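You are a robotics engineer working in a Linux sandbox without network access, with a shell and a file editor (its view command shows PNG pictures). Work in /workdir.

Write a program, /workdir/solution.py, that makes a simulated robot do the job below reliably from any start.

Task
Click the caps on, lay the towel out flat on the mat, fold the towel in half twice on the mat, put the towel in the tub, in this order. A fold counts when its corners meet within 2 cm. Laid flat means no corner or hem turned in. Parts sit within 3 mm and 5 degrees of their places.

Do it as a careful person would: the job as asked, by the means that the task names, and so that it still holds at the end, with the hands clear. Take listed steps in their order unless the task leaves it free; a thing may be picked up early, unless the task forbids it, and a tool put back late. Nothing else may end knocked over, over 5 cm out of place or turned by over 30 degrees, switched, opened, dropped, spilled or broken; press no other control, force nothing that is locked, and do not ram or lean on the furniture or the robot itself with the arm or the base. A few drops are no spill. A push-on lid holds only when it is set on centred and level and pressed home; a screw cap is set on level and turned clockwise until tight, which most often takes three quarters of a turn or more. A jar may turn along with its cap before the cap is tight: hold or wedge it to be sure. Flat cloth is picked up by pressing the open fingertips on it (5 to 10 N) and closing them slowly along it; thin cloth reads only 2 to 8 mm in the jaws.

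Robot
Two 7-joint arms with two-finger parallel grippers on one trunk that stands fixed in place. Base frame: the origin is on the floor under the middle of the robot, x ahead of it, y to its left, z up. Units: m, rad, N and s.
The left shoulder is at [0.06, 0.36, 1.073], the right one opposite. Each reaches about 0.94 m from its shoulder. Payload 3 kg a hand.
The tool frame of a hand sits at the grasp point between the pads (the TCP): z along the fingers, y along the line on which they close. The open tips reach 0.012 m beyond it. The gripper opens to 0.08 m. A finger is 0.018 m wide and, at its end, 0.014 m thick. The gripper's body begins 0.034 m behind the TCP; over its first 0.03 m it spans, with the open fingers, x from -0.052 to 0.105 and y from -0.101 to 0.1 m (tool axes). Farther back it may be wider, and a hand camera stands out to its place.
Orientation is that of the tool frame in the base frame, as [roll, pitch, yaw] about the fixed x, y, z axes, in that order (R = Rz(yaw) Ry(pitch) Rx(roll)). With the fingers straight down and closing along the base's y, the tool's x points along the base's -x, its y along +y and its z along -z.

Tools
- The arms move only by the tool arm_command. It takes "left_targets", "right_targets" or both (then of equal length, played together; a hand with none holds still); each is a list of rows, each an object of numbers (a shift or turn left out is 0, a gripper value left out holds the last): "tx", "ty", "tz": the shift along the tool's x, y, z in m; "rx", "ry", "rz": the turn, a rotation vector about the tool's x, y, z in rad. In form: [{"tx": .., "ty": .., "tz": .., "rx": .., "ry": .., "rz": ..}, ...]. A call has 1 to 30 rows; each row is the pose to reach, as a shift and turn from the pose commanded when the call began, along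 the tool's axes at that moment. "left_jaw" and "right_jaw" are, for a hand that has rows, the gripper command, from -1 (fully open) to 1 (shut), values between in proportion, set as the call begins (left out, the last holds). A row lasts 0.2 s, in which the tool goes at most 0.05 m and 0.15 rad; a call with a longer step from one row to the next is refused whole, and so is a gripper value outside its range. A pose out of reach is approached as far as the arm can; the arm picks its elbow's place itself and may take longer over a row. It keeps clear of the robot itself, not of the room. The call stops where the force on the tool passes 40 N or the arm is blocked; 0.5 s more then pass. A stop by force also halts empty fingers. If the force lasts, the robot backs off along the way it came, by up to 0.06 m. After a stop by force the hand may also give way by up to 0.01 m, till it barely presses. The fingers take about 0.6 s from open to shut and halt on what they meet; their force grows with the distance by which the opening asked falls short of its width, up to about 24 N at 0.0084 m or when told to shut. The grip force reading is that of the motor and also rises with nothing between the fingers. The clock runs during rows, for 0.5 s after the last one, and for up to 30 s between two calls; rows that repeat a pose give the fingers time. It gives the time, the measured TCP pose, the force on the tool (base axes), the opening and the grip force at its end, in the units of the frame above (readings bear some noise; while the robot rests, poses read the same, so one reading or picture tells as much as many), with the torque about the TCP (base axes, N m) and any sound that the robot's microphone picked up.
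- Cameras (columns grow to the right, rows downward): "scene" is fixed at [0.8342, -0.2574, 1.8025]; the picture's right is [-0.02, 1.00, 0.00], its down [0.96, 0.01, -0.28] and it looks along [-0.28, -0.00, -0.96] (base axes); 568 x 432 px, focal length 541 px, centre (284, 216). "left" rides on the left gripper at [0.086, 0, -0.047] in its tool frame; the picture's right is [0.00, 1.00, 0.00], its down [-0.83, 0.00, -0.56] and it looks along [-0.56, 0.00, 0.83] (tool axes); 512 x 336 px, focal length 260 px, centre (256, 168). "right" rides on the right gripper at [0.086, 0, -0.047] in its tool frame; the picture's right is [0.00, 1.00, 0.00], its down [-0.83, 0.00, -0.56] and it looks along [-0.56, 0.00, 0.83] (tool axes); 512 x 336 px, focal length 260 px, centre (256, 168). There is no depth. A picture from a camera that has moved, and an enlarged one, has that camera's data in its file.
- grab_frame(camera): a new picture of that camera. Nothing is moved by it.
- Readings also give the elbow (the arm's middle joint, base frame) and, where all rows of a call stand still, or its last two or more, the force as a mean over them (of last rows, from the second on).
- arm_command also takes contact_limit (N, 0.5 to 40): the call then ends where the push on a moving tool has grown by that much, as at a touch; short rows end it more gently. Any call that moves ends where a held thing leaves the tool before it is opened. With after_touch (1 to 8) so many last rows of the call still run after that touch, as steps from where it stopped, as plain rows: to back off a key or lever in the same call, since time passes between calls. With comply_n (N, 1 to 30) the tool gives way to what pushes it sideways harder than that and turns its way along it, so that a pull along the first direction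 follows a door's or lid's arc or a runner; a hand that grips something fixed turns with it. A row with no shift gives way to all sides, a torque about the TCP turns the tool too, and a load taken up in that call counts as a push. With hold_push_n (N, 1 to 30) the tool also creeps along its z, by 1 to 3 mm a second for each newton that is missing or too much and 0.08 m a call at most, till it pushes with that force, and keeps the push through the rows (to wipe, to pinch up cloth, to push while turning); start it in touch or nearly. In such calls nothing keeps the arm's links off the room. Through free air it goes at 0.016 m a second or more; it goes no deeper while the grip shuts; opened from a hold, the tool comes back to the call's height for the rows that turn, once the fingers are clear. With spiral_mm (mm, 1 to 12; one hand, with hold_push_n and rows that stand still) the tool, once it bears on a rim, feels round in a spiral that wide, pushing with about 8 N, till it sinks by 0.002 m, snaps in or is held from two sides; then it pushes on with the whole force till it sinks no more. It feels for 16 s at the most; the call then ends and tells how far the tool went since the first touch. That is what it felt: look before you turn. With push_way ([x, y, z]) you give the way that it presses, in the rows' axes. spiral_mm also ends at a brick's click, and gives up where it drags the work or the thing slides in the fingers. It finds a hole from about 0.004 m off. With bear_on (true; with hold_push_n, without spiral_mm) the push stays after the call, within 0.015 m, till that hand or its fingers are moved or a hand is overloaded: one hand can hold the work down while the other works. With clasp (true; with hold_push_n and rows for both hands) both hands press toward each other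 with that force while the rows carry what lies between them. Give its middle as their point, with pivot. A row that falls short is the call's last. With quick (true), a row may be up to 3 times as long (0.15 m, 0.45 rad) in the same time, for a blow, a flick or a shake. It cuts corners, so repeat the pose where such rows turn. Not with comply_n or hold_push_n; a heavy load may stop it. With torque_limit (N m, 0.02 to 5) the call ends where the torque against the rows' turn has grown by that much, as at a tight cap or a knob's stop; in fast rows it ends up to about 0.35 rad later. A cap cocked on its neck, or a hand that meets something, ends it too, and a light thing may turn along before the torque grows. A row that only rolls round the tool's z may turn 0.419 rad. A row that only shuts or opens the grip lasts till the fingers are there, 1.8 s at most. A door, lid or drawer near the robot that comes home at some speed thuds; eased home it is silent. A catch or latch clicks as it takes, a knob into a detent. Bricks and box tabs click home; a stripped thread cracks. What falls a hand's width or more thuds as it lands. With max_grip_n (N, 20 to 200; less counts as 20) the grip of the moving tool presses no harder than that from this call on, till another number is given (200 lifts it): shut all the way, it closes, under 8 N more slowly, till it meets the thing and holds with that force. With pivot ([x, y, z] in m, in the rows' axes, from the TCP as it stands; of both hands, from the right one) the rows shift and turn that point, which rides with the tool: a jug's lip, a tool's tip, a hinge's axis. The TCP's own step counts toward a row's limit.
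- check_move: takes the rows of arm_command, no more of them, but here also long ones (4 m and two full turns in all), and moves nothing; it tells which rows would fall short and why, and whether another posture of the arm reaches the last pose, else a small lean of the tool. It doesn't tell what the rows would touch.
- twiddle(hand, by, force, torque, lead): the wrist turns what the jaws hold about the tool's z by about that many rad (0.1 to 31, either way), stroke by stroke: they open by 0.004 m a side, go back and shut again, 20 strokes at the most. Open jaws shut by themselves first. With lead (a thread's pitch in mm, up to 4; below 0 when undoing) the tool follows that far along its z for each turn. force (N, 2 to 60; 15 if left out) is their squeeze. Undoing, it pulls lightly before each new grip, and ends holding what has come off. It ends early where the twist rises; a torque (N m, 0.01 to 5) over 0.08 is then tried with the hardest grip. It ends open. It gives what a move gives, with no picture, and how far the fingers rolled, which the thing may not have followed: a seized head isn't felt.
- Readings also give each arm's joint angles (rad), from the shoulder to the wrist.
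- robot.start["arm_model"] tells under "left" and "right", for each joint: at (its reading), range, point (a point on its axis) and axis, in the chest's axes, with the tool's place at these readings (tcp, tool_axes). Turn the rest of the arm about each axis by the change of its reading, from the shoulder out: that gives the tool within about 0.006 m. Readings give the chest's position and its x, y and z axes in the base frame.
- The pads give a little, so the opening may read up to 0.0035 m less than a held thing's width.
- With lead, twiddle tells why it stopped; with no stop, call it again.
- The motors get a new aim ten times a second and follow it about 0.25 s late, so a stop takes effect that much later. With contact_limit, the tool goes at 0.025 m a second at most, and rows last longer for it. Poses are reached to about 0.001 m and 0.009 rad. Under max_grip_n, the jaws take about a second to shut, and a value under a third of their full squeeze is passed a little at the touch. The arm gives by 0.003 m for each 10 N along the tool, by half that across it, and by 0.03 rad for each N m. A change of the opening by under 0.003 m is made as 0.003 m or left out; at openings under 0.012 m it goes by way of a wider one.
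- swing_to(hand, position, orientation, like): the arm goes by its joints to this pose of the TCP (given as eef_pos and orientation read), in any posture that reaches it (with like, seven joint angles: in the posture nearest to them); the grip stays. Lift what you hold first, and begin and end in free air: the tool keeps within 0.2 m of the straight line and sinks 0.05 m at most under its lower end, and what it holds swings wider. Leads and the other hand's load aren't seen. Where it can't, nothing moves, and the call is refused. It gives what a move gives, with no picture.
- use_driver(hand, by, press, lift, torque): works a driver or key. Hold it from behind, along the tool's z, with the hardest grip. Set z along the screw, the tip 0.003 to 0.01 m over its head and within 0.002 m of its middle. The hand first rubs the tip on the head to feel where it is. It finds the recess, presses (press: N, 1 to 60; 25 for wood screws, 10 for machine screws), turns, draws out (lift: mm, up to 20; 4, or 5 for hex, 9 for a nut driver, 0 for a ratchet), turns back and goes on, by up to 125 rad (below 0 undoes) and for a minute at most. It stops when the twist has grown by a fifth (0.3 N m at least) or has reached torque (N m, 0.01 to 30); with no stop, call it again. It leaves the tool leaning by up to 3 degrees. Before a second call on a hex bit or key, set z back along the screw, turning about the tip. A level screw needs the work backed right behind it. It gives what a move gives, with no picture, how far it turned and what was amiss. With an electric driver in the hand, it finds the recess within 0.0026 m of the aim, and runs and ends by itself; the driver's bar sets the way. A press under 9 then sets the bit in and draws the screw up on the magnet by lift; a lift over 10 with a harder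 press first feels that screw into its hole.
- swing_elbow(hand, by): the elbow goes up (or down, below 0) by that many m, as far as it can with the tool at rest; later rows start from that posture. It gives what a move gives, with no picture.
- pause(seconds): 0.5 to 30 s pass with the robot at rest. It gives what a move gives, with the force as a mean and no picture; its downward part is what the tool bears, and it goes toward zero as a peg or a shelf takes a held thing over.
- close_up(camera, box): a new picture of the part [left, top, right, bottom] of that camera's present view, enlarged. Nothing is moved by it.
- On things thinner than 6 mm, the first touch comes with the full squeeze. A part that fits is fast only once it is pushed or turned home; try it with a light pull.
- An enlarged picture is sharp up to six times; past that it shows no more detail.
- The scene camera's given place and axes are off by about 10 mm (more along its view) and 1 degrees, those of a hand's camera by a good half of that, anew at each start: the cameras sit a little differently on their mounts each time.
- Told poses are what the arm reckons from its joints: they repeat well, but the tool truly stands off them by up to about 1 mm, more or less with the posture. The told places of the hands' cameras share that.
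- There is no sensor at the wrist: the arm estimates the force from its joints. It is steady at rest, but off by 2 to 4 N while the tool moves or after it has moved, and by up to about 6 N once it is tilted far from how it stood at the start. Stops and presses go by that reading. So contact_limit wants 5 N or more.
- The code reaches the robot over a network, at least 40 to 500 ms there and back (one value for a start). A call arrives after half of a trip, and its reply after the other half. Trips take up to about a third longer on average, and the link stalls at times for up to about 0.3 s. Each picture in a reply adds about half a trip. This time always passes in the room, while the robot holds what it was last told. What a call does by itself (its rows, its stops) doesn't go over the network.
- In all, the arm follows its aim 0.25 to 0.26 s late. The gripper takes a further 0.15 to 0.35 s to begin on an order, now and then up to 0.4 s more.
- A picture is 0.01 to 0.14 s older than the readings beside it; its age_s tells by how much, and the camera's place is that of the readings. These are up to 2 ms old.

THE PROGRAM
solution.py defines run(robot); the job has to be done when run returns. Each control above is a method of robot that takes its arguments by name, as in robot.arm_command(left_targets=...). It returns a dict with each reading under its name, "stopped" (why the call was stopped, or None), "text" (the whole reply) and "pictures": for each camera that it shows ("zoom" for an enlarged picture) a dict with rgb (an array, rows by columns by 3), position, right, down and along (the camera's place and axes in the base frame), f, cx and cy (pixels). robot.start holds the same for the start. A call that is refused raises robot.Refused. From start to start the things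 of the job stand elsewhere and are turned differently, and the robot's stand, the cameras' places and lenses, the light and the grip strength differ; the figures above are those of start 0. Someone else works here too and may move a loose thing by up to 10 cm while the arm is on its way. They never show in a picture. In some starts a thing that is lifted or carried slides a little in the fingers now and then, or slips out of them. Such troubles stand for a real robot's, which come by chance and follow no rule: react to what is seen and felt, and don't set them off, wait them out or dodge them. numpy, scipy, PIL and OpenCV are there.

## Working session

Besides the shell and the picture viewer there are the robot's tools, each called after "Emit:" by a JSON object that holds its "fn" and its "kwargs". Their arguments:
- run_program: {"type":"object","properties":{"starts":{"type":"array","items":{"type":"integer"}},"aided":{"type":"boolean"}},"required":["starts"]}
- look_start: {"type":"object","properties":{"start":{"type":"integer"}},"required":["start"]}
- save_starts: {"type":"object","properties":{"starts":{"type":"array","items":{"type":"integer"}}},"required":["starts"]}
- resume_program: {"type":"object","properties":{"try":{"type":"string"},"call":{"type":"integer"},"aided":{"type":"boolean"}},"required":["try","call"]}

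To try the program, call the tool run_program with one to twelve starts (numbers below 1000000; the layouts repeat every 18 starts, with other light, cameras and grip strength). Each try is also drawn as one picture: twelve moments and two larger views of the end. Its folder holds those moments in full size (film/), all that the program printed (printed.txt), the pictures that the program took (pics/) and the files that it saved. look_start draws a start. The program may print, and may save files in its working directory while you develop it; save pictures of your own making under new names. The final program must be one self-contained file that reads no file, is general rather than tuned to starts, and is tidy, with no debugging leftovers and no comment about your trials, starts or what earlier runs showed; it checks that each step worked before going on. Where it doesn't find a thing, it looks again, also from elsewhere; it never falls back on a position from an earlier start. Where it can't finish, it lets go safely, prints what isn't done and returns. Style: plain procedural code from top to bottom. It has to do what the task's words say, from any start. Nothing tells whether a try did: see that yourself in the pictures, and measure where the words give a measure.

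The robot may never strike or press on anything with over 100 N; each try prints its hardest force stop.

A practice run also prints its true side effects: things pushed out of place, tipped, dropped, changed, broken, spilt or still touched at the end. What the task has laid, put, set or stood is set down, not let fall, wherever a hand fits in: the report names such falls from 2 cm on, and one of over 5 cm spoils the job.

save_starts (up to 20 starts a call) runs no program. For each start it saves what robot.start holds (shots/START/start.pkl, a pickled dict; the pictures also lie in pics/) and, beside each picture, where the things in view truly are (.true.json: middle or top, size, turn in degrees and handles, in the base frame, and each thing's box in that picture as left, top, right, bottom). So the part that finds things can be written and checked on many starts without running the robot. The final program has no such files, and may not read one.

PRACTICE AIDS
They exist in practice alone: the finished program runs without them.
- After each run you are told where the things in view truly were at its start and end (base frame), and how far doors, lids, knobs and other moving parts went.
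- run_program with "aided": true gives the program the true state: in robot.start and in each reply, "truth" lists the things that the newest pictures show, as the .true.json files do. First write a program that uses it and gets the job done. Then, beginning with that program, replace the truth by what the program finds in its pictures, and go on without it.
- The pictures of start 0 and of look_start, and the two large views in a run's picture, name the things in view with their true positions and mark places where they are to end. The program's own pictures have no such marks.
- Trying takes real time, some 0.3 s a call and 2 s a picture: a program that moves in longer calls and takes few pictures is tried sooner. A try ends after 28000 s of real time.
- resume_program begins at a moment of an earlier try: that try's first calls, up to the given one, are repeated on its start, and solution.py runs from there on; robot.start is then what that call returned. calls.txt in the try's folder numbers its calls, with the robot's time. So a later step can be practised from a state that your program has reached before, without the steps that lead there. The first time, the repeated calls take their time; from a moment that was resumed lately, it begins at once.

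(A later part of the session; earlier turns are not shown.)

```bash
cd /workdir; sed -n 1,310p src/c_cloth.py
```

```text
# ---------------------------------------------------------------- seeing the towel and the tub

CELL = 0.001
TUB_RIM = 0.79
TUB = np.array([[-0.1, 0.1, -0.1, -0.094, TUB_RIM], [-0.1, 0.1, 0.094, 0.1, TUB_RIM],
                [-0.1, -0.094, -0.1, 0.1, TUB_RIM], [0.094, 0.1, -0.1, 0.1, TUB_RIM]])


def red(view):
    """Where a picture shows the red of the towel."""
    r, g, b = channels(view)
    return (r - g > 0.28 * r + 4) & (g - b < 0.3 * (r - b) + 4)


def unhidden(view):
    """The pixels of a picture taken just now that no arm hides."""
    free = np.ones(view.rgb.shape[:2], np.uint8)
    for side in SIDES:
        centres, radii = arm_balls(side, joints_of(side)[None], opening(side))
        own = slice(-6, None) if side == view.camera else slice(None)
        for centre, radius in zip(centres[0, own], radii[own]):
            depth = (centre - view.eye) @ view.axes[:, 2]
            if depth > radius + 0.01:
                size = view.f * (radius * 1.3 + (0.003 if side == view.camera else 0.012)) / depth
                cv2.circle(free, np.int32(project(view, centre)), int(size), 0, -1)
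    return free


def bench_map(view, mask, z=MAT_TOP + 0.002):
    """A mask laid onto the bench: 1 where it holds, -1 where it does not, 0 where the bench is not seen."""
    plane = from_above(view, np.float32(mask * 2.0 - 1) * unhidden(view), W.mat + [-0.3, -0.3], (0.62, 0.86), z, CELL)
    return np.sign(plane)


def towel_in(maps):
    """The towel's outline (anticlockwise) in maps of the bench, and whether all of it was seen."""
    cloth = np.uint8((np.max(maps, 0) > 0) & (np.min(maps, 0) >= 0))
    cloth[515:, :220] = 0       # the filter bell is red as well
    found = contours_of(cv2.morphologyEx(cloth, cv2.MORPH_OPEN, np.ones((3, 3))), 3000)
    if not found:
        return None, False
    unseen = cv2.dilate(np.uint8(~np.any(maps, 0)), np.ones((7, 7)))
    ring = np.vstack([found[0], found[0][:1]])[:, ::-1] * CELL
    way = np.r_[0, np.cumsum(np.linalg.norm(np.diff(ring, axis=0), axis=1))]
    ring = np.stack([np.interp(np.arange(0, way[-1], CELL), way, column) for column in ring.T], 1)
    if cv2.contourArea(np.float32(ring), True) < 0:
        ring = ring[::-1]
    return W.mat + [-0.3, -0.3] + ring, not unseen[found[0][:, 1], found[0][:, 0]].any()


def corners_of(outline):
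    """The points of an outline, each with its way inward and how much it is like a flat corner (0 to 1)."""
    count = len(outline)
    ahead, behind = (np.roll(outline, way * 22, 0) - outline for way in (-1, 1))
    angles = np.arctan2(ahead[:, 0] * behind[:, 1] - ahead[:, 1] * behind[:, 0], (ahead * behind).sum(1)) % (2 * np.pi)
    corners = []
    for i in np.argsort(angles)[:np.sum(angles < 2.72)]:
        if all(abs(wrap(i - corner.index, count)) > 24 for corner in corners):
            (p, a, first), (q, b, second) = (line_through(outline[(i + way * np.arange(8, 45)) % count]) for way in (1, -1))
            blunt = np.hypot((outline[i] - p) @ left_of(a), (outline[i] - q) @ left_of(b))
            flaws = np.array([a @ b / 0.2, max(first, second) / 0.0028, blunt / 0.007])
            square = np.exp(-flaws @ flaws)
            inward = unit(a + b) if square > 0.2 else unit(ahead[i] + behind[i])
            corners.append(SimpleNamespace(index=i, xy=outline[i], inward=inward, angle=angles[i], square=square))
    return corners


def line_through(points):
    """The middle and the direction of a run of points, and how far they stray from that line."""
    middle = points.mean(0)
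    along = np.linalg.svd(points - middle, full_matrices=False)[2][0]
    return middle, along * np.sign(along @ (points[-1] - points[0])), abs((points - middle) @ left_of(along)).max()


def frame_of(outline):
    """The four points where the straight sides of a roughly oblong outline would meet, anticlockwise."""
    box = cv2.boxPoints(cv2.minAreaRect(np.float32(outline))).astype(float)
    box = box[np.argsort([heading(point - box.mean(0)) for point in box])]
    for reach in (0.02, 0.005):
        lines = []
        for a, b in zip(box, np.roll(box, -1, 0)):
            part = (outline - a) @ (b - a) / ((b - a) @ (b - a))
            near = (abs(part - 0.5) < 0.36) & (abs((outline - a) @ left_of(unit(b - a))) < reach)
            lines.append(line_through(outline[near] if near.sum() > 20 else np.array([a, b]))[:2])
        box = np.array([p + a * ((q - p) @ left_of(b)) / (a @ left_of(b)) for (p, a), (q, b) in zip(lines[-1:] + lines, lines)])
    return box


def area_of(outline):
    return cv2.contourArea(np.float32(outline))


def towel_view(side):
    """A new picture of a hand's camera, and its map of the towel."""
    view = look(side)
    W.view = view
    return bench_map(view, red(view))


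def see_towel():
    """Look at the towel from two places or more, beginning where it was left; returns its outline."""
    maps = []
    for turn in range(8):
        held = holds_cloth("left")
        side = "left" if W.towel[1] > W.mat[1] + 0.25 and not held else "right"
        aim = np.clip(W.towel + [0.02, 0.08 * (-1) ** turn], W.mat - [0.2, 0.15], W.mat + [0.15, 0.03 if held else 0.36])
        park(OTHER[side])
        travel(side, looking(side, aim, 0.0, 0.40 + 0.02 * (turn // 2), 0.3), 0.08)
        maps.append(towel_view(side))
        outline, whole = towel_in(maps)
        if outline is None:
            W.towel, maps = W.mat + [(0.1, 0.35), (0.0, 0.0), (-0.1, 0.3)][turn % 3], []
            continue
        W.towel = (outline.min(0) + outline.max(0)) / 2
        if held or len(maps) > (1 if whole else 3):
            return outline
    raise Unfinished("the towel was not found")


def tub_in(view):
    """The tub's middle and turn, from the outline that its rim and its base make in a picture, or None."""
    r, g, b = channels(view)
    for pixels in contours_of((b - r > 0.25 * b + 4) & (b - g > 0.12 * b), 2000):
        levels = np.stack([on_plane(view, pixels[::3], z) for z in (TUB_RIM, TABLE)])

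        def misfit(x):
            return abs((levels - x[:2]) @ np.array([toward(x[2]), left_of(toward(x[2]))]).T).max(2).min(0) - 0.1

        middle, _, degrees = cv2.minAreaRect(np.float32(levels[0]))
        fit = least_squares(misfit, [*middle, np.radians(degrees)], loss="cauchy", f_scale=0.003)
        if np.mean(abs(fit.fun) < 0.005) > 0.6:
            return fit.x[:2], wrap(fit.x[2], np.pi / 2)
    return None


def see_tub():
    """Look for the tub, first from where the left hand parks; returns how far it has moved."""
    for aim in (None, (-0.1, 0.35), (0.1, 0.35), (-0.1, 0.15)):
        if aim:
            travel("left", looking("left", W.mat + aim, -np.pi / 2, 0.45, 0.5))
        else:
            park("left")
        tub = tub_in(look("left"))
        if tub:
            before, W.things["tub"] = W.things.get("tub", tub)[0], (*tub, TUB)
            say('tub', tub[0] - W.mat, tub[1], [np.array(t['centre'][:2]) - W.mat for t in thing('tub') if 'centre' in t])
            park("left")
            return np.linalg.norm(tub[0] - before)
    raise Unfinished("the tub was not found")


# ---------------------------------------------------------------- handling cloth

TOWEL_SIDE = 0.29
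DIAGONAL = 0.415
TOUCH = MAT_TOP + TIP + 0.0015  # height of the TCP with the fingertips on one layer of cloth
BITE = 0.017                    # how far from a corner's tip the fingers take it


def middle_yaw(side, xy):
    """The turn of the hand at a place that leaves the wrist as far to go either way."""
    return heading(xy - SHOULDER[side][:2]) + 0.78 * INWARD[side]


def in_yaw_range(side, xy, yaw):
    """The same turn of the hand, as the angle that the wrist can make at a place."""
    return middle_yaw(side, xy) + wrap(yaw - middle_yaw(side, xy))


def holding_pose(side, xy, z, yaw, lean=(0.0, 0.0)):
    """A pose for a hand with cloth in it, turned and leaned as the arm needs to get there."""
    yaw = np.clip(yaw, middle_yaw(side, xy) - 2.45, middle_yaw(side, xy) + 2.45)
    return within_reach(side, pose_at(xy, z, yaw, lean))


def low_poses(side, xy, closing, turns, gap, shifts=((0.0, 0.0),), rise=0.0):
    """Poses with the fingertips on the cloth that close about along a direction and have room to shift, the best first."""
    poses, costs = [], []
    for turn, half, lean in itertools.product(turns, (0.5, -0.5), (0.0, 0.1, -0.1, 0.2, -0.2, 0.4, -0.4, 0.6, -0.6, -0.8)):
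        yaw = in_yaw_range(side, xy, heading(closing) + turn + half * np.pi)
        poses.append(pose_at(xy - 0.004 * lean * toward(yaw), TOUCH + rise + 0.005 * abs(lean), yaw, lean * toward(yaw)))
        costs.append(0.012 * abs(turn) + 0.008 * abs(lean) + 0.001 * abs(yaw - middle_yaw(side, xy)))
    space = np.min([room(side, poses + pose_at(shift, 0), gap) for shift in shifts], 0)
    best = []
    for i in np.argsort(costs - np.minimum(space, 0.006)):
        if space[i] > 0.001 and all(abs(poses[i][3] - pose[3]) > 0.1 for pose in best):
            best.append(poses[i])
    return best


def grips_at(side, corner, bite=BITE):
    """Ways to pinch a corner, the best first: a sharp one across its tip, any from its tip inward."""
    xy, grips = corner.xy + bite * corner.inward, []
    if corner.angle < 1.95:
        gap = min(0.08, 2 * (bite + 0.009) * np.tan(max(corner.angle, 1.4) / 2) + 0.01)
        grips += [SimpleNamespace(pose=pose, gap=gap, across=True, corner=corner)
                  for pose in low_poses(side, xy, left_of(corner.inward), (0.0, 0.2, -0.2, 0.4, -0.4), gap)]
    if not grips or corner.square < 0.2:
        grips += [SimpleNamespace(pose=pose, gap=2 * bite + 0.012, across=False, corner=corner)
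                  for pose in low_poses(side, xy, corner.inward, (0.0, 0.35, -0.35, 0.7, -0.7), 2 * bite + 0.012)]
    return grips


def top_grips(side, corner):
    """Ways to pinch only the uppermost layer near a corner, the best first."""
    poses = low_poses(side, corner.xy + 0.06 * corner.inward, corner.inward, (0.0, 0.8, -0.8, 1.57), 0.04, rise=0.006)
    return [SimpleNamespace(pose=pose, gap=0.04, across=False, corner=corner) for pose in poses]


def hem_grips(side, xy, along):
    """Ways to pinch up a ridge across a hem, the best first."""
    return [SimpleNamespace(pose=pose, gap=0.056, corner=None) for pose in low_poses(side, xy, along, (0.0,), 0.056)]


def touch_down(poses, force):
    """Lower the fingertips until they bear on what lies at poses ({side: pose}), and press with about that force."""
    for side, pose in poses.items():
        for limit in (5, 8):
            move({side: raised(pose, -0.008)}, step=0.003, contact_limit=limit)
            if pose_of(side)[2] < pose[2] + 0.0025:
                break
    move({side: raised(pose_of(side), -0.0003 * force) for side in poses})


def bear_down(poses, depth=0.0015):
    """Lower the fingertips a little below poses ({side: pose}); the arm's give makes the force."""
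    move({side: raised(pose, 0.006) for side, pose in poses.items()}, step=0.01)
    move({side: raised(pose, -depth) for side, pose in poses.items()}, step=0.004)


def set_jaws(sides, gap, rows=2, **options):
    """Bring the fingers to an opening; a stop by force halts them, so they are told again."""
    for _ in range(3):
        if not stand(sides, rows, gap, **options)["stopped"]:
            break


def pinch_ridges(grips):
    """With the hands above their grips ({side: grip}), pinch up the flat cloth; tells whether all of them hold it."""
    for depth in (0.0025, 0.0035, 0.0045):
        empty = {side: grip for side, grip in grips.items() if not holds_cloth(side)}
        if empty:
            move({side: raised(grip.pose, 0.02) for side, grip in empty.items()}, gaps={side: grip.gap for side, grip in empty.items()}, rest=2)
            bear_down({side: grip.pose for side, grip in empty.items()}, depth)
            set_jaws(empty, 0.0, max_grip_n=20)
            for side in empty: show('ridge %.1f' % (1000 * depth), side)
    return all(map(holds_cloth, grips))


def pinch(side, grip, tuck=0.0):
    """Press the open fingertips down at a corner or a hem and close them; tells whether they hold cloth."""
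    corner = grip.corner
    travel(side, grip.pose, grip.gap, 0.86, tuck, 0.05)
    if corner is None:
        return pinch_ridges({side: grip})
    for deeper in (0.0, 0.004, 0.008):
        outline, _ = towel_in([towel_view(side)])
        if outline is None or np.linalg.norm(outline - corner.xy, axis=1).min() > 0.03:
            return False
        shifts = [seen.xy - corner.xy for seen in corners_of(outline) if seen.inward @ corner.inward > 0.7]
        shift = min([shift for shift in shifts if np.linalg.norm(shift) < 0.025] or [np.zeros(2)], key=np.linalg.norm)
        aims = grip.pose + np.outer([1.0, 0.6, 0.3, 0.0], [*(shift + deeper * corner.inward), 0, 0, 0, 0])
        aim = aims[np.argmax(room(side, aims, grip.gap, tuck=tuck) > -0.002)]
        move({side: raised(aim, 0.012)}, gaps={side: grip.gap + 2.5 * deeper})
        if grip.across and deeper < 0.008:
            touch_down({side: aim}, 0)
            set_jaws([side], 0.0, 3, max_grip_n=20)
        else:
            touch_down({side: aim}, 6)
            stand([side], 3, 0.0, hold_push_n=7, push_way=(-measured(side)[1][2]).tolist(), max_grip_n=20)
        show('pinch %s %s %d lean%.1f' % ('X' if grip.across else 'R', (shift * 1000).round(), deeper * 1000, np.linalg.norm(aim[4:])), side)
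        if opening(side) > 0.004:
            stand([side], 3, 0.0)
        if holds_cloth(side):
            grip.pose, W.twist[side] = aim, heading(corner.inward) - aim[3]
            move({side: raised(aim, 0.006)})
            return True
        move({side: raised(grip.pose, 0.05)}, gaps={side: grip.gap})
    return False


def let_go(*sides):
    set_jaws(sides, 0.04)
    move({side: raised(pose_of(side), 0.04) for side in sides}, step=0.03)


def plan_hands(options, styles, ways_of):
    """One of each hand's grips, the elbows' tucks and the first style for which the arms have room, or None."""
    choices, resting = [], {side: joints_of(side) for side in SIDES}
    ranks = sorted(itertools.product(*(range(len(grips)) for grips in options.values())), key=sum)
    for choice, tucks in itertools.product(ranks, ({"left": 0.0, "right": 0.0}, {"left": 0.0, "right": 0.12})):
        grips = {side: options[side][i] for side, i in zip(options, choice)}
        starts = {side: posture(side, grip.pose, tucks[side])[0][0] for side, grip in grips.items()}
        if room_between({**resting, **starts})[0] > 0.005:
            choices.append((grips, tucks, starts))
        if len(choices) == 8:
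            break
    for style in styles:
        for grips, tucks, starts in choices:
            if way_room(ways_of(grips, style), starts) > 0.001:
                return grips, tucks, style
    return None


def go_above(grips, tucks, above=0.035):
    """Take the hands to just above their grips ({side: grip}), the left one first."""
    park("right")
    for side in SIDES:
```

```bash
cd /workdir; sed -n 310,610p src/c_cloth.py
```

```text
    for side in SIDES:
        travel(side, grips[side].pose, grips[side].gap, 0.85, tucks[side], above)


def presses_at(side, xy, shift, across=None):
    """Ways to press on the cloth and shift it: with the fingers shut, or a little open across a line."""
    turns = (0.0, 0.4, -0.4, 0.8, -0.8, 1.2, -1.2, 1.57) if across is None else (0.0, 0.2, -0.2, 0.4, -0.4)
    return [SimpleNamespace(pose=pose, gap=0.0 if across is None else 0.016, shift=pose_at(shift, 0.0))
            for pose in low_poses(side, xy, (0.0, 1.0) if across is None else left_of(across), turns, 0.04, [(0.0, 0.0), shift])]


def stroke(options, depth):
    """Press with both hands, spread the fingers that are open and shift them; tells whether the hands could."""
    plan = plan_hands(options, [None], lambda grips, _: {side: [grip.pose, grip.pose + grip.shift] for side, grip in grips.items()})
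    if plan is None:
        say('NO STROKE', [len(o) for o in options.values()])
        return False
    grips, tucks, _ = plan
    go_above(grips, tucks)
    bear_down({side: grip.pose for side, grip in grips.items()}, depth)
    if any(grip.gap for grip in grips.values()):
        set_jaws([side for side in SIDES if grips[side].gap], 0.04, max_grip_n=20)
    move({side: pose_of(side) + grips[side].shift for side in SIDES}, step=0.004)
    say('stroke', *['%s y%.1f l%.1f g%d s%d F%s' % (side[0], g.pose[3], np.linalg.norm(g.pose[4:]), 1000 * g.gap, 1000 * np.linalg.norm(g.shift), np.round(W.now[side + '_contact_force'])) for side, g in grips.items()])
    move({side: raised(pose_of(side), 0.05) for side in SIDES})
    return True


def carry(ways, **options):
    """Move hands that hold the towel; if that fails, put down what they still hold. Tells whether it worked."""
    stopped = move(ways, **options)
    if not stopped and all(map(holds_cloth, ways)):
        return True
    say('CARRY FAILED', stopped)
    for z in (None, 0.79):
        move({side: within_reach(side, pose_at(W.mat + [-0.05, 0.03 - 0.11 * INWARD[side]], z or max(pose_of(side)[2], 0.86),
                                               pose_of(side)[3])) for side in ways})
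    let_go(*ways)
    return False


def laying(first, last, length):
    """Points (xy, z, part of the way) on which a hand draws cloth that hangs by a length out on the bench."""
    return [(first + gone * (last - first), TOUCH + 0.008 + left * length, 1 - left)
            for gone, left in ((0.0, 1.0), (0.38, 0.7), (0.64, 0.35), (0.88, 0.05), (1.0, 0.0))]


# ---------------------------------------------------------------- spreading the towel

def lane():
    """How far to the left of the mat's middle the towel lies clear of the manifold and within the left hand's reach."""
    middle, yaw, _ = W.things["manifold"]
    edge = middle[1] + 0.075 * abs(np.sin(yaw)) + 0.02 * abs(np.cos(yaw))
    beyond = np.linalg.norm(W.mat + [0.13, 0.145] - SHOULDER["left"][:2]) - 0.85
    return float(np.clip(max(edge + 0.008 + TOWEL_SIDE / 2 - W.mat[1], beyond), 0.0, 0.033))


def one_hand_way(side, grip, first, last):
    """From a grip up till the towel hangs over `first` (to the fifth pose), and down onto the bench toward `last`."""
    pose, turn = grip.pose, wrap(heading(last - first) - heading(-grip.corner.inward))
    yaw = in_yaw_range(side, last, pose[3] + turn)
    steps = [(pose[:2] + 0.03 * unit(W.towel - pose[:2]), 0.82, pose[3]), (W.towel, 1.0, (pose[3] + yaw) / 2),
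             (W.towel, 1.16, yaw), (first, 1.16, yaw)] + [(xy, z, yaw) for xy, z, _ in laying(first, last, 0.38)]
    return [pose] + [holding_pose(side, *step) for step in steps]


def hang_by_one(corners, grips_of=grips_at):
    """Hang the towel from the first corner that can be had and draw it out; the left hand keeps its hold."""
    lines = W.mat + [((-0.14, -0.09), (0.12, 0.27)), ((-0.12, -0.02), (0.13, 0.33)), ((-0.02, -0.03), (0.12, 0.38)),
                     ((0.12, 0.28), (-0.14, -0.07))]
    for corner, side in itertools.product(corners, SIDES):
        park(OTHER[side])
        grips = sorted(grips_of(side, corner)[:6], key=lambda grip: np.cos(grip.pose[3] - heading(corner.inward)) < 0)
        for line, grip in itertools.product(lines, grips):
            way = one_hand_way(side, grip, *line)
            if way_room({side: way}, {side: posture(side, grip.pose)[0][0]}) > 0.001:
                snap('one', W.view, None, [corner.xy])
                if pinch(side, grip) and carry({side: way[1:5]}, rest=3) and carry({side: way[5:]}, step=0.035):
                    W.towel = line.mean(0)
                    if side == "right" or line[1, 1] < line[0, 1]:
                        let_go(side)
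                return
    raise Unfinished("no part of the towel is within reach")


def two_hand_ways(grips, style, span=None):
    """From two grips up till the towel hangs between the hands (to the fifth pose), and down onto the mat."""
    left, right = (grips[side].pose[:2] for side in SIDES)
    angle, middle, ways = wrap(heading(left - right) - np.pi / 2), (left + right) / 2, {}
    first, last = (W.mat + [x, style.y] for x in style.x)
    top, span = TOUCH + style.length + 0.04, span or np.linalg.norm(left - right) + style.slack
    for side, grip in grips.items():
        out, squared = -INWARD[side], grip.pose[3] - angle
        hanging = squared + wrap(np.pi / 2 - squared, np.pi)
        hung, turn = hanging, style.back * (squared - hanging)
        if style.turned:        # a hem hangs straight where the corner's tip points the way that it is drawn
            twist = heading(grip.corner.inward) - grip.pose[3]
            hung += wrap(heading(first - last) - twist + wrap(twist, np.pi / 2) - hanging)
            turn = INWARD[side] * np.sign(first[0] - last[0]) * np.pi / 4
        steps = [(middle, 0.81, 0.0, 0), *((middle + part * (W.mat + [0.0, style.y] - middle), z, part, 1)
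                                           for part, z in ((0.33, 0.95), (0.67, top), (1.0, top + 0.01)))]
        steps = [(xy + out * (np.linalg.norm(left - right) / 2 - style.slack) * toward(np.pi / 2 + angle * (1 - part)), z,
                  grip.pose[3] + part * (hanging - grip.pose[3]), (0, -out * style.lean * leaning))
                 for xy, z, part, leaning in steps]
        steps += [(xy + [0, out * (span - style.turned * (0.019 - 0.012 * part ** 3)) / 2], z, hung + part ** 3 * turn, (0, -out * style.lean * (1 - part)))
                  for xy, z, part in [(first, top, 0.0)] + laying(first, last, style.length)]
        ways[side] = [grip.pose] + [holding_pose(side, *step) for step in steps]
    return ways


def doubling_styles():
    """Ways to draw the towel onto the mat when it hangs doubled."""
    return [SimpleNamespace(x=x, y=y, lean=lean, turned=False, back=0, length=0.2, slack=0.0)
            for x, y in (((-0.1, 0.14), 0.08), ((-0.12, 0.11), 0.07), ((-0.12, 0.12), 0.1), ((-0.12, 0.11), 0.05))
            for lean in (0.0, 0.45)]


def hem_styles(trails_near):
    """Ways to draw the towel onto the mat when it hangs by a hem, first those that keep the same face up."""
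    away, back = [(-0.19, 0.13), (-0.2, 0.12), (-0.17, 0.125)], [(0.165, -0.155), (0.18, -0.138), (0.13, -0.165)]
    same, flipped = (away, back) if trails_near else (back, away)
    return [SimpleNamespace(x=x, y=lane(), lean=lean, turned=turned, back=back, length=0.265, slack=0.01)
            for xs, turned, back in ((same, True, 1), (flipped, False, -1)) for x in xs for lean in (0.0, 0.45)]


def apart(poses):
    return np.linalg.norm(poses["left"][:3] - poses["right"][:3])


def stretch():
    """Draw the hands apart until the hem between them is taut."""
    for limit in (5, 6, 7):
        here = {side: pose_of(side) for side in SIDES}
        if apart(here) < 0.273:
            more = (0.3 - apart(here)) * unit(here["left"][:2] - here["right"][:2])
            move({side: here[side] - [*(INWARD[side] * more / 2), 0, 0, 0, 0] for side in SIDES}, step=0.004, contact_limit=limit)


def hem_pairs(outline, corners):
    """Pairs of corners (for the left and the right hand) at the ends of a hem, the best first."""
    pairs = []
    for a, b in itertools.product([held_corner(outline)] if holds_cloth("left") else corners, corners):
        span, angle = np.linalg.norm(a.xy - b.xy), abs(wrap(heading(a.xy - b.xy) - np.pi / 2))
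        off = (outline - b.xy) @ left_of(unit(a.xy - b.xy))
        bulge, blunt = min(off.max(), -off.min()), max(a.angle, 1.7) + max(b.angle, 1.7) - 3.4
        if 0.24 < span < 0.315 and bulge < 0.03 and blunt < 0.9 and angle < 2.0:
            merit = a.square + b.square - 12 * abs(span - 0.285) - 30 * bulge - blunt - 0.4 * angle
            pairs.append(SimpleNamespace(left=a, right=b, merit=merit, trails_near=off.mean() > 0))
    return sorted(pairs, key=lambda pair: -pair.merit)


def held_corner(outline):
    held = pose_of("left")[:2]
    inward = unit(outline.mean(0) - held)
    return SimpleNamespace(xy=held - BITE * inward, inward=inward, angle=1.0, square=0.5)


def beside_corner(outline, corner):
    """Grips for the right hand on the far hem beside a corner: hung from there, the upper layer ends in a free corner."""
    along = unit(corner.inward - left_of(corner.inward))
    for reach, inset in itertools.product((0.075, 0.065, 0.055), (0.02, 0.026)):
        xy = corner.xy + reach * along + inset * left_of(along)
        if min(cv2.pointPolygonTest(np.float32(outline), tuple(xy + way * 0.032 * along), True) for way in (-1, 1)) > 0.007:
            return hem_grips("right", xy, along)
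    return []


def hang_by_two(options, styles, taut):
    """Hang the towel from one of each hand's grips and draw it down onto the mat; tells whether the hands could try."""
    if holds_cloth("left"):
        pose = pose_of("left")
        options["left"] = [SimpleNamespace(pose=pose, corner=SimpleNamespace(inward=toward(pose[3] + W.twist["left"])))]
    plan = plan_hands(options, styles, two_hand_ways)
    say('pair', [len(o) for o in options.values()], plan and ([g.pose[3] for g in plan[0].values()], plan[1]['right'], plan[2]))
    if plan is None:
        return False
    grips, tucks, style = plan
    snap('two', W.view, None, [g.pose[:2] for g in grips.values()])
    park("right")
    if not ((holds_cloth("left") or pinch("left", grips["left"])) and pinch("right", grips["right"], tucks["right"])):
        return True
    W.towel, W.leading = W.mat + [0.0, style.y], int(style.x[1] > 0)
    if not carry({side: way[1:5] for side, way in two_hand_ways(grips, style).items()}):
        return True
    if taut:
        stretch()
    span, options = apart({side: pose_of(side) for side in SIDES}) - 0.002, []
    say('hang %.3f' % span)
    for style in [style] + styles:
        ways = {side: [pose_of(side)] + way[5:] for side, way in two_hand_ways(grips, style, span).items()}
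        options.append((min(way_room(ways, {side: joints_of(side) for side in SIDES}), 0.001), ways))
        if options[-1][0] == 0.001:
            break
    space, ways = max(options, key=lambda option: option[0])
    if space < 0.001 or len(options) > 1: say('lay', space, style)
    if carry({side: way[1] for side, way in ways.items()}, rest=3) and carry({side: way[2:] for side, way in ways.items()}, step=0.03):
        let_go(*(SIDES if taut else ["right"]))
    return True


def hang_by_hem(pair):
    options = {"left": [] if holds_cloth("left") else grips_at("left", pair.left), "right": grips_at("right", pair.right)}
    return hang_by_two(options, hem_styles(pair.trails_near), True)


def named(frame):
    """The corners of an oblong, as {side: (near, far)}."""
    near_right, far_right, far_left, near_left = np.roll(frame, -np.argmin(frame.sum(1)), 0)
    return {"left": np.array([near_left, far_left]), "right": np.array([near_right, far_right])}


def draw_apart(outline, left, right, inward):
    """Flatten the two corners of a diagonal between spreading fingertips and draw them apart until it is taut.

    A corner whose tip might turn under is drawn inward by its entry in `inward`, and the other one the further out.
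    """
    line, options = unit(left - right), {}
    slack = max(DIAGONAL - np.linalg.norm(left - right), 0.0) / 2 + 0.002
    centring = np.clip((W.mat + [-0.01, lane()] - (left + right) / 2) @ line, -slack, slack)
    if max(inward):
        centring = (slack + max(inward)) * (1 if inward[1] > inward[0] else -1)
    for side, corner, out in (("left", left, line), ("right", right, -line)):
        tip, shift = outline[np.argmin(np.linalg.norm(outline - corner - 0.03 * out, axis=1))], centring * line + slack * out
        options[side] = presses_at(side, tip - 0.036 * out, shift, line) + presses_at(side, tip - 0.05 * out, shift)
    return stroke(options, 0.0015)


def flatness(outline):
    """An outline's corners and area, and how far its sides, corners and hems are from those of the flat towel."""
    ends = named(frame_of(outline))
    frame = np.stack([ends[side] for side in SIDES])
    sides = np.concatenate([np.linalg.norm(np.diff(frame, axis=axis), axis=-1).ravel() for axis in (0, 1)])
    ring = np.float32(frame.reshape(4, 2)[[0, 1, 3, 2]])
    say('SEEN %.3f' % (area_of(outline) / TOWEL_SIDE ** 2), (sides * 1000).round(), (np.linalg.norm(outline - frame[:, :, None], axis=-1).min(-1).ravel() * 1000).round(), 'bow %.1f' % (1000 * max(abs(cv2.pointPolygonTest(ring, point, True)) for point in outline[::4].tolist())))
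    return SimpleNamespace(frame=frame, cover=area_of(outline) / TOWEL_SIDE ** 2, sides=abs(sides - TOWEL_SIDE - 0.003).max(),
                           corners=np.linalg.norm(outline - frame[:, :, None], axis=-1).min(-1),
                           hems=max(abs(cv2.pointPolygonTest(ring, point, True)) for point in outline[::4].tolist()))


def smooth_out(outline):
    """Draw the diagonals of a spread towel taut in turn while that helps; returns its outline and whether it lies flat."""
    covers, k = [], None
    while True:
        seen = flatness(outline)
        frame, covers = seen.frame, covers + [seen.cover]
        if seen.cover < 0.9 or seen.sides > 0.04 or seen.corners.max() > 0.02 or abs(frame - W.mat).max() > 0.195:
            return outline, False
        snap('flat', W.view, outline, frame.reshape(-1, 2))
        if len(covers) > 2 and seen.cover > 0.99 and seen.sides < 0.011 and seen.corners.max() < 0.008 and seen.hems < 0.01:
            if abs(frame - W.mat).max() < 0.182:
                return outline, True
        inward = np.where(seen.corners > 0.008, seen.corners + 0.006, 0.0)
        if len(covers) < 3:
            inward[:, W.leading] = np.maximum(inward[:, W.leading], 0.007)
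        k = int(np.argmin(np.linalg.norm(frame[0] - frame[1, ::-1], axis=1))) if k is None else 1 - k
        stalled = len(covers) > 6 or (len(covers) > 4 and covers[-1] < covers[-3] + 0.012)
        if stalled or not draw_apart(outline, frame[0, k], frame[1, 1 - k], (inward[0, k], inward[1, 1 - k])):
            return outline, False
        outline = see_towel()


def spread_towel():
    """Lay the towel out flat on the mat; returns its corners."""
    last = None
    while W.now["t"] < W.patience:
        outline = see_towel()
        if not holds_cloth("left"):
            outline, flat = smooth_out(outline)
            if flat:
                own('FLAT')
                return named(frame_of(outline))
        corners, held = corners_of(outline), pose_of("left")[:2]
        tail = max(corners, key=lambda corner: np.linalg.norm(corner.xy - held))
        kite = np.linalg.norm(tail.xy - held) > 0.35 and tail.square > 0.1
        if (last == "aslant" or area_of(outline) > 0.62 * TOWEL_SIDE ** 2) and any(map(hang_by_hem, hem_pairs(outline, corners)[:3])):
            last = last if holds_cloth("left") else "hem"
        elif not holds_cloth("left"):
            start = W.mat + [0.12, 0.3] if last in ("one", "tips") else W.towel
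            hang_by_one(sorted(corners, key=lambda corner: 0.2 * abs(corner.angle - 1.57) - corner.square - 4 * np.linalg.norm(corner.xy - start)))
            last = "one"
        elif kite and hang_by_two({"right": beside_corner(outline, tail)}, doubling_styles(), False):
            last = "aslant"
        else:
            snap('letgo', W.view, outline)
            if last == "one" and hang_by_two({"right": grips_at("right", tail)}, doubling_styles(), False):
                last = "tips"
            let_go("left")
        say('did', last)
    raise Unfinished("the towel does not lie flat")


def shake_out():
    """Undo folds: hang the towel from its uppermost layer, near the corner where the hems lie."""
    outline = see_towel()
    if area_of(outline) < 0.62 * TOWEL_SIDE ** 2:
        hang_by_one(sorted(corners_of(outline), key=lambda corner: corner.xy.sum()), top_grips)
        if holds_cloth("left"):
            let_go("left")
```

```bash
cd /workdir; cat dev/dev.py dev/zm.py dev/w3.py dev/notes.sh; ls runs/066_start0
```

```text
# ---------------------------------------------------------------- development only
import time, json, pickle, os
np.set_printoptions(precision=4, suppress=True, linewidth=200)
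class Log:
    def __init__(self, robot):
        self.r = robot; self.start = robot.start; self.Refused = robot.Refused; self.n = 0
        self.put('start', {}, robot.start)
    def put(self, name, kw, r):
        with open('log.jsonl', 'a') as f:
            f.write(json.dumps({'n': self.n, 'call': name, 'kw': kw, 'r': {k: v for k, v in r.items() if k not in ('pictures', 'text')}}, default=lambda o: np.asarray(o).tolist()) + '\n')
        if name == 'swing_to' and abs(np.array(r[kw['hand'] + '_joint angles']) - kw['like']).max() > 0.1: say('POSTURE', np.round(kw['like'], 2), np.round(r[kw['hand'] + '_joint angles'], 2))
        odd = [f'{k}: {v}' for k, v in r.items() if 'reach' in k or 'short' in k]
        if name != 'check_move' and ((r.get('stopped') and 'contact_limit' not in kw) or odd): say('ODD', (r.get('stopped') or '')[11:75], str(odd)[:90] if odd else '')
    def __getattr__(self, name):
        def f(**kw):
            r = getattr(self.r, name)(**kw); self.n += 1; self.put(name, kw, r); return r
        return f
def tidy(x):
    if isinstance(x, SimpleNamespace): return '<' + ' '.join(f'{k}={tidy(v)}' for k, v in vars(x).items()) + '>'
    if isinstance(x, (tuple, list)): return '(' + ','.join(str(tidy(v)) for v in x) + ')'
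    if isinstance(x, (bool, np.bool_)): return 'TF'[not x]
    if isinstance(x, (float, np.floating)): return '%.4g' % x
    if isinstance(x, np.ndarray): return np.round(x, 3)
    return x
def guarded(job):
    import traceback
    try: job()
    except Unfinished as e: say('UNFINISHED', e)
    except Exception: say('CRASH', traceback.format_exc()[-900:])
    keep()
def say(*a):
    with open('notes.txt', 'a') as f:
        print('[%d %.0fs]' % (getattr(getattr(W, 'robot', None), 'n', 0), getattr(W, 'now', {}).get('t', 0)), *[tidy(x) for x in a], file=f)
def thing(name):
    return [t for t in W.now.get('truth', []) if t['name'] == name]
def show(tag, side):
    say(tag, side[0], 'z%.1f' % ((pose_of(side)[2] - 0.752) * 1000), 'F%.1f' % W.now[side + '_contact_force'][2], 'gap%.1f' % (1000 * opening(side)), 'STOP' if W.now.get('stopped') else '')
def own(tag=''):
    t = thing('towel')
    say('true', tag, ' '.join('(%d,%d,%d)' % tuple(c) for c in np.round((np.array(t[0]['own_corners']) - [*W.mat, TABLE]) * 1000)) + ' open %s' % t[0]['lies_open'] if t else None)
def which():
    L = {0: 0.663, 1: 0.4811, 2: 0.4093, 3: 0.4069, 4: 0.5888, 5: 0.5664, 6: 0.5196, 7: 0.4851, 8: 0.4822, 9: 0.4817, 10: 0.5131, 11: 0.4842, 12: 0.6504, 13: 0.6041, 14: 0.4091, 15: 0.5896, 16: 0.6065, 17: 0.6792}
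    return min(L, key=lambda s: abs(L[s] - W.robot.start['left_eef_pos'][0]))
def keep():
    pickle.dump({k: v for k, v in vars(W).items() if k not in ('robot', 'now', 'view')}, open('state.pkl', 'wb'))
def quick_begin(robot, s=None):
    begin(Log(robot))
    s = which() if s is None else s
    f = f'/workdir/cache/{s}.pkl'
    if os.path.exists(f): vars(W).update(pickle.load(open(f, 'rb')))
    else:
        find_mat(); keep(); say('calibrated')
def last():
    return {k: v for k, v in W.last.items() if k != 'pictures'}
NPIC = [0]
def snap(tag, view, outline=None, marks=()):
    "top view with marks; x runs up, y runs left as the robot sees it"
    im = from_above(view, view.rgb, W.mat + [-0.3, -0.3], (0.56, 0.86), MAT_TOP + 0.002, CELL).copy()
    px = lambda p: tuple(int(v) for v in ((np.asarray(p)[:2] - W.mat + 0.3) / CELL)[::-1])
    if outline is not None:
        for p in outline[::4]: cv2.circle(im, px(p), 0, (255, 255, 255), -1)
    for p in marks: cv2.circle(im, px(p), 4, (255, 255, 0), 1)
    im = im[::-1, ::-1].copy()
    t = thing('towel')
    for k, c in enumerate(t[0]['own_corners'] if t else []):
        q = np.array(px(c)); q = (im.shape[1] - 1 - int(q[0]), im.shape[0] - 1 - int(q[1]))
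        cv2.circle(im, q, 2, (0, 255, 255), -1); cv2.putText(im, '%d:%d' % (k, round((c[2] - MAT_TOP) * 1000)), (q[0] + 4, q[1] - 4), 0, 0.45, (0, 255, 255), 1)
    NPIC[0] += 1
    cv2.imwrite('s%02d_%s.jpg' % (NPIC[0], tag), im[..., ::-1])
def brief(corners):
    return ' '.join('(%d,%d:%d)' % (*((c.xy - W.mat) * 1000), c.square * 100) for c in corners)
def resume_begin(robot, run):
    s = int(run.split('start')[1]) % 18
    log = Log(robot); now = dict(robot.start)
    first = json.loads(open(f'/workdir/runs/{run}/log.jsonl').readline())['r']
    log.start = pickle.load(open(f'/workdir/shots/{s}/start.pkl', 'rb'))
    begin(log); W.now.update({k: v for k, v in now.items()})
    vars(W).update(pickle.load(open(f'/workdir/runs/{run}/state.pkl', 'rb')))
def peek(tag, side, xy, half=0.05, z=0.745):
    "enlarged picture round a point"
    v = close_look(side, [[xy[0] + a, xy[1] + b, z] for a in (-half, half) for b in (-half, half)], 2)
    NPIC[0] += 1
    cv2.imwrite('s%02d_%s.jpg' % (NPIC[0], tag), v.rgb[..., ::-1])
    return v
def true_corners():
    return np.array(thing('towel')[0]['own_corners'])
def variant():
    for k in range(20):
        try: os.mkdir(f'/workdir/dev/lock{k}'); return k
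        except FileExistsError: pass
def replay(run, numbers):
    L = [json.loads(l) for l in open(f'/workdir/runs/{run}/log.jsonl')]
    for n in numbers:
        if L[n]['call'] not in ('grab_frame', 'close_up'): call(L[n]['call'], **L[n]['kw'])
def true_things():
    T = [t for c in ('scene', 'left', 'right') for t in json.load(open(f'/workdir/shots/{which()}/pics/000_{c}.true.json'))['things']]
    m = [t for t in T if t['name'] == 'glue manifold'][0]
    W.things['manifold'] = (np.array(m['centre'][:2]), np.radians(m['yaw']), MANIFOLD)
    W.things['tub'] = (W.mat + [-0.1, 0.325], 0.0, TUB)
def tcorner(k):
    C = true_corners()[:, :2]
    return C[k], unit(C[k - 2] - C[k])
def tstate(tag, k):
    if not thing('towel'): return say(tag, 'unseen')
    C = true_corners()
    say(tag, 'k%d' % k, 'sides %d %d diag %d z %d' % tuple(1000 * v for v in (*(np.linalg.norm(C[k, :2] - C[(k + j) % 4, :2]) for j in (1, 3, 2)), C[k, 2] - MAT_TOP)), ((C[k, :2] - W.mat) * 1000).round())
def meet(tag):
    if not thing('towel'): return say(tag, 'unseen')
    C = true_corners()
    say(tag, 'MAX%d' % max(1000 * np.linalg.norm(a - b) for a, b in itertools.combinations(C, 2)), ' '.join('%d,%d,%d' % tuple(c) for c in np.round((C - [*W.mat, TABLE]) * 1000)))
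def hem_dump(v):
    NPIC[0] += 1; cv2.imwrite('s%02d_hem.jpg' % NPIC[0], v.rgb[..., ::-1]); pickle.dump(v, open('hem%d.pkl' % NPIC[0], 'wb'))
def dump(tag, outline):
    pickle.dump((outline, true_corners() if thing('towel') else None, W.view), open('%s%d.pkl' % (tag, NPIC[0]), 'wb'))
def shot(tag, cams=('left', 'right')):
    NPIC[0] += 1
    cv2.imwrite('s%02d_%s.jpg' % (NPIC[0], tag), np.hstack([look(c).rgb[..., ::-1] for c in cams]))
def true_offset(side, grip):
    if not thing('towel'): return
    C = true_corners()[:, :2]; C = C[np.argsort(C[:, 1] * INWARD[side])[:2]]; C = C[np.argsort(C[:, 0])]
    say('offset', side[0], '%.1f' % (1000 * (grip.pose[:2] - C.mean(0)) @ unit(C[1] - C[0])), 'len %.1f' % (1000 * np.linalg.norm(C[1] - C[0])))
def true_offset2(grips):
    if not thing('towel'): return
    C = true_corners()[:, :2]; C = C[np.argsort(C[:, 1])]; a, b = C[:2].mean(0), C[2:].mean(0)
    say('offset2', *['%.1f' % (1000 * (g.pose[:2] - (a + b) / 2) @ unit(b - a)) for g in grips.values()])
def tubparams():
    W.tubway = ((0.115, 0.145), (0.06, 0.115), (0.0, 0.075), (-0.045, 0.045), (-0.078, 0.018))
    W.dgrip = (0.03, 0.04); W.bite = 0.024; W.shrink = 0.005
    W.leans = ((0.34, 0.0), (0.25, 0.0), (0.34, 0.15), (0.25, 0.15))
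def packet(tag, side='right'):
    outline = see_folded() if side == 'right' else see_in_tub()
    dump(tag, outline); v = peek(tag, side, W.towel, 0.1); pickle.dump(v, open('%sz%d.pkl' % (tag, NPIC[0]), 'wb')); say(tag, size_of(outline)); meet(tag)
    return outline
def job():
    see_tub()
    while True:
        ends = spread_towel(); keep()
        if first_fold(ends) and second_fold():
            outline = packet('FOLD2'); keep()
            if size_of(outline)[1] < 0.18 and put_in_tub(outline):
                packet('TUB', 'left')
            else: say('FAILED')
        else: say('FAILED')
        if W.now['t'] > 400: return
        shake_out()
TUBWAYS = [((0.115, 0.145), (0.06, 0.115), (0.0, 0.075), (-0.045, 0.045), (-0.078, 0.018)),
           ((0.115, 0.13), (0.06, 0.095), (0.0, 0.055), (-0.045, 0.03), (-0.078, 0.018)),
           ((0.06, 0.15), (0.02, 0.10), (-0.02, 0.055), (-0.06, 0.025), (-0.078, 0.018))]
def params(v):
    tubparams(); W.v = v; W.patience = 540; W.wide = 0.16
    W.stroke1 = (0.0, 0.004)[v % 2]; W.stroke2 = (0.0, 0.004)[v // 2 % 2]; W.tubway = TUBWAYS[v % 3]; W.bite = (0.022, 0.028)[v // 4 % 2]
def run(robot):
    v = variant()
    quick_begin(robot); true_things()
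    W.towel = W.mat + [0.12, 0.33]; params(v)
    say('v', v, W.stroke1, W.stroke2, v % 3, W.bite)
    guarded(job)
#!/bin/bash
for d in "$@"; do echo == ${d#runs/}; grep -v "POSTURE\|\] lay 0.001" $d/notes.txt | grep -v "${SKIP:-zzzz}" | grep "${ONLY:-.}" | sed 's/^\[\([0-9]*\) [0-9]*s\]/\1/; s/  */ /g; s/\b0\.\([0-9]\)/.\1/g' | cut -c1-${CUT:-125}; done
FOLD29.pkl
FOLD2z10.pkl
TUB14.pkl
TUBz15.pkl
calls.txt
film
film.png
hem8.pkl
hem9.pkl
log.jsonl
notes.txt
pics
printed.txt
s01_one.jpg
s02_two.jpg
s03_two.jpg
s04_flat.jpg
s05_flat.jpg
s06_flat.jpg
s07_strip.jpg
s08_hem.jpg
s09_hem.jpg
s10_FOLD2.jpg
s11_A.jpg
s12_D.jpg
s13_over.jpg
s14_in.jpg
s15_TUB.jpg
s16_one.jpg
s17_one.jpg
s18_letgo.jpg
s19_two.jpg
s20_one.jpg
s21_one.jpg
solution.py
state.pkl
strip7.pkl
```

```bash
cd /workdir; SKIP="stroke\|ridge\|hung\|laid\|tipped\|chord\|room" CUT=130 bash dev/notes.sh runs/066_start0 runs/066_start5 runs/066_start11
```

```text
== 066_start0
0 v 7 .004 .004 1 .028
2 tub [-.099 .321] .002796 ([-.1 .324])
9 SEEN .270 [127. 135. 189. 186.] [18. 9. 25. 20.] bow 22.4
16 pinch X [4. 3.] 0 lean0.2 l z2.3 F-1.1 gap2.4 
19 did one
22 pair (2,1) ((1.853,-1.995),0,<x=(-.1,.14) y=.08 lean=0 turned=F back=0 length=.2 slack=0>)
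30 hang .306
34 did aslant
38 pair (1,10) ((-1.569,-.01858),0,<x=(.165,-.155) y=.0006731 lean=0 turned=T back=1 length=.265 slack=.01>)
46 pinch X [-1. 0.] 0 lean0.0 r z1.5 F0.6 gap2.4 
51 hang .263
55 did hem
67 SEEN .923 [255. 293. 282. 287.] [4. 8. 1. 9.] bow 10.2
86 SEEN .971 [276. 292. 290. 289.] [4. 5. 5. 3.] bow 7.2
108 SEEN 1.005 [288. 294. 291. 291.] [5. 1. 1. 3.] bow 4.5
108 true FLAT (-154,-137,3) (143,-143,3) (134,151,9) (-159,150,2) open .99
108 fold plan (2,2) (([-1.564 -.001 .1 ],[1.558 0. 0. ]),0,[-.02 0. ])
114 offset l -1.6 len 293.0
115 offset r -2.2 len 297.1
139 STRIP .1528 .294 .9531
139 FOLD1 MAX291 -150,-148,4 -149,-149,2 -136,137,2 -149,142,12
143 hems -.0025 0 .00586
143 hems MAX291 -150,-148,4 -149,-149,2 -136,137,2 -149,142,12
149 hems -.00175 .01075 .00586
149 hems MAX291 -148,-145,4 -149,-149,2 -141,142,2 -145,139,4
154 offset2 2.2 5.2
182 FOLD2 (.15,.151,.9452)
182 FOLD2 MAX17 -151,-66,7 -149,-72,3 -143,-68,3 -151,-55,2
183 tub [-.1 .321] .008191 ([-.1 .324])
191 pinch X [3. 2.] 0 lean0.0 r z5.4 F3.1 gap3.4 
192 A MAX25 -146,-65,24 -145,-66,28 -142,-69,12 -151,-55,6
196 shift -.01696
200 D MAX24 -146,-65,24 -145,-66,27 -142,-69,11 -151,-55,6
201 over MAX217 21,272,220 22,271,223 26,287,6 -11,389,96
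204 in MAX227 -172,272,37 -172,271,41 45,327,4 -52,338,5
215 TUB (.183,.2513,.6655)
215 TUB MAX243 -194,282,9 -188,281,8 45,327,4 -52,338,6
228 pinch R [ 13. -11.] 0 lean0.0 l z7.4 F6.3 gap3.1 
242 SEEN .327 [292. 277. 217. 111.] [99. 4. 25. 16.] bow 72.2
250 pinch X [-1. -1.] 0 lean0.2 l z1.9 F-1.2 gap2.7 
253 did one
256 pair (20,1) ((1.26,-2.001),0,<x=(-.1,.14) y=.08 lean=0 turned=F back=0 length=.2 slack=0>)
264 pinch X [-1. 0.] 0 lean0.0 r z3.4 F3.3 gap2.7 
266 hang .273
272 did tips
281 SEEN .278 [300. 294. 84. 153.] [50. 9. 47. 8.] bow 46.2
289 pinch X [-1. -2.] 0 lean0.0 r z3.0 F3.8 gap2.4 
294 did one
301 SEEN .532 [174. 147. 352. 351.] [40. 25. 36. 65.] bow 53.3
309 pinch R [-10. -1.] 0 lean0.2 l z4.1 F5.6 gap2.7 
313 did one
313 UNFINISHED the towel does not lie flat
== 066_start5
0 v 5 .004 0 2 .028
2 tub [-.101 .321] .002343 ([-.1 .325])
9 SEEN .289 [161. 130. 178. 187.] [23. 3. 30. 13.] bow 22.9
16 pinch X [2. 3.] 0 lean0.0 l z0.3 F-1.0 gap2.5 
19 did one
22 pair (2,1) ((2.151,-1.905),0,<x=(-.1,.14) y=.08 lean=0 turned=F back=0 length=.2 slack=0>)
30 hang .332
34 did aslant
38 pair (1,10) ((-1.566,-.02354),0,<x=(.165,-.155) y=0 lean=0 turned=T back=1 length=.265 slack=.01>)
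46 pinch X [-2. -2.] 0 lean0.0 r z1.3 F4.6 gap2.8 
51 hang .275
55 did hem
67 SEEN .940 [270. 295. 279. 281.] [0. 3. 7. 3.] bow 12.9
76 ODD row 9 (right hand): the force on the tool passed its limit at 40 
89 SEEN .982 [279. 297. 292. 281.] [4. 4. 5. 0.] bow 6.1
111 SEEN 1.009 [285. 298. 291. 291.] [2. 2. 2. 2.] bow 4.7
111 true FLAT (-160,-140,2) (136,-145,7) (136,153,2) (-157,148,2) open .99
111 fold plan (1,2) (([-1.554 -.002 .1 ],[ 1.543 -.003 -.1 ]),0,[-.02 0. ])
117 offset l -2.2 len 293.0
118 offset r -3.1 len 296.0
122 ODD row 2 (right hand): the force on the tool passed its limit at 40 
143 STRIP .151 .298 .9522
143 FOLD1 MAX296 -148,-148,14 -137,-136,2 -151,148,2 -149,148,4
147 hems -.0025 0 .005476
147 hems MAX296 -148,-148,14 -137,-136,2 -151,148,2 -149,148,4
153 hems -.00225 .01525 .005476
153 hems MAX292 -146,-144,14 -137,-136,2 -151,148,2 -147,142,4
158 offset2 -3.7 -5.7
180 FOLD2 (.152,.1538,.9307)
180 FOLD2 MAX42 -150,-67,5 -149,-72,3 -150,-68,2 -147,-30,2
181 tub [-.101 .321] .002501 ([-.1 .325])
188 pinch X [-3. 3.] 0 lean0.0 r z4.7 F3.9 gap4.5 
190 A MAX40 -152,-63,27 -146,-62,25 -152,-67,2 -145,-29,6
194 shift -.007957
198 D MAX43 -152,-64,27 -146,-62,26 -153,-65,3 -146,-28,4
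199 over MAX237 -46,271,222 -39,272,220 38,244,1 -38,436,77
202 in MAX206 -184,270,40 -176,271,38 19,251,8 -43,411,5
213 TUB (.1864,.2248,.7054)
213 TUB MAX215 -196,276,29 -190,276,5 17,250,8 -43,411,5
226 pinch R [0. 0.] 0 lean0.0 l z8.2 F7.8 gap9.0 
241 SEEN .346 [274. 255. 127. 161.] [57. 5. 16. 40.] bow 37.3
248 pinch X [-1. -0.] 0 lean0.0 l z0.8 F-.9 gap3.4 
251 did one
254 pair (20,1) ((1.292,-1.899),0,<x=(-.1,.14) y=.08 lean=0 turned=F back=0 length=.2 slack=0>)
262 pinch X [3. 4.] 0 lean0.0 r z1.4 F1.7 gap3.6 
264 hang .267
270 did tips
279 SEEN .284 [244. 307. 96. 118.] [45. 2. 3. 5.] bow 36.2
287 pinch X [-1. 1.] 0 lean0.0 l z1.6 F-.7 gap3.1 
290 did one
293 pair (2,1) ((2.106,-1.898),0,<x=(-.1,.14) y=.08 lean=0 turned=F back=0 length=.2 slack=0>)
301 hang .335
305 did aslant
305 UNFINISHED the towel does not lie flat
== 066_start11
0 v 3 .004 .004 0 .022
2 tub [-.1 .32] -.006275 ([-.1 .326])
9 SEEN .267 [151. 141. 173. 176.] [20. 13. 21. 30.] bow 26.8
16 pinch X [-1. 4.] 0 lean0.0 l z0.7 F-.4 gap2.4 
19 did one
22 pair (2,1) ((1.913,-2.192),0,<x=(-.1,.14) y=.08 lean=0 turned=F back=0 length=.2 slack=0>)
30 hang .316
34 did aslant
38 pair (1,10) ((-1.568,-.07147),0,<x=(.165,-.155) y=0 lean=0 turned=T back=1 length=.265 slack=.01>)
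46 pinch X [-1. 2.] 0 lean0.0 r z2.0 F0.3 gap3.2 
49 hang .298
50 CARRY FAILED None
54 did hem
63 SEEN .219 [162. 135. 131. 137.] [13. 17. 15. 22.] bow 17.2
72 pinch R [15. 3.] 0 lean0.0 l z8.3 F7.6 gap5.4 
77 did one
80 pair (9,1) None
82 did one
93 SEEN .303 [201. 199. 149. 183.] [60. 18. 8. 36.] bow 46.9
100 pinch R [-2. -1.] 0 lean0.2 l z3.6 F8.1 gap2.6 
104 did one
107 pair (2,1) ((1.624,-3.058),0,<x=(-.1,.14) y=.08 lean=0 turned=F back=0 length=.2 slack=0>)
115 hang .321
119 did aslant
123 pair (1,10) ((-1.567,-.1082),0,<x=(.165,-.155) y=0 lean=0 turned=T back=1 length=.265 slack=.01>)
131 pinch X [-1. -1.] 0 lean0.0 r z1.6 F0.6 gap3.2 
134 hang .273
138 did hem
147 SEEN .930 [283. 287. 277. 275.] [5. 3. 2. 7.] bow 7.3
156 ODD row 7 (right hand): the force on the tool passed its limit at 40 
166 SEEN .982 [288. 296. 281. 287.] [5. 6. 3. 7.] bow 5.8
188 SEEN 1.014 [293. 297. 288. 293.] [6. 3. 5. 5.] bow 4.0
188 true FLAT (110,162,2) (-179,141,2) (-157,-144,2) (137,-133,2) open 1.0
188 fold plan (2,2) (([-1.507 -.006 .1 ],[ 1.624 -0. 0. ]),0,[-.02 0. ])
194 offset l 1.3 len 289.8
195 offset r -6.8 len 294.2
219 STRIP .1614 .3088 .9103
219 FOLD1 MAX307 -147,156,8 -148,142,4 -131,-151,2 -160,-137,16
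219 FAILED
236 pinch R [ 1. -10.] 0 lean0.0 r z3.6 F6.6 gap0.0 
242 pinch R [ 1. -11.] 4 lean0.0 r z3.5 F2.5 gap3.2 
258 SEEN .366 [110. 122. 324. 315.] [39. 18. 22. 25.] bow 33.7
266 pinch X [7. 3.] 0 lean0.0 l z1.0 F0.7 gap2.8 
269 did one
272 pair (19,1) ((1.58,-2.191),0,<x=(-.12,.11) y=.07 lean=0 turned=F back=0 length=.2 slack=0>)
280 pinch X [-1. 1.] 0 lean0.0 r z3.5 F1.0 gap3.2 
282 hang .356
288 did tips
297 SEEN .448 [384. 381. 140. 190.] [ 96. 0. 125. 0.] bow 83.2
306 pinch X [-2. -3.] 0 lean0.0 r z5.5 F3.2 gap2.8 
312 did one
312 UNFINISHED the towel does not lie flat
```

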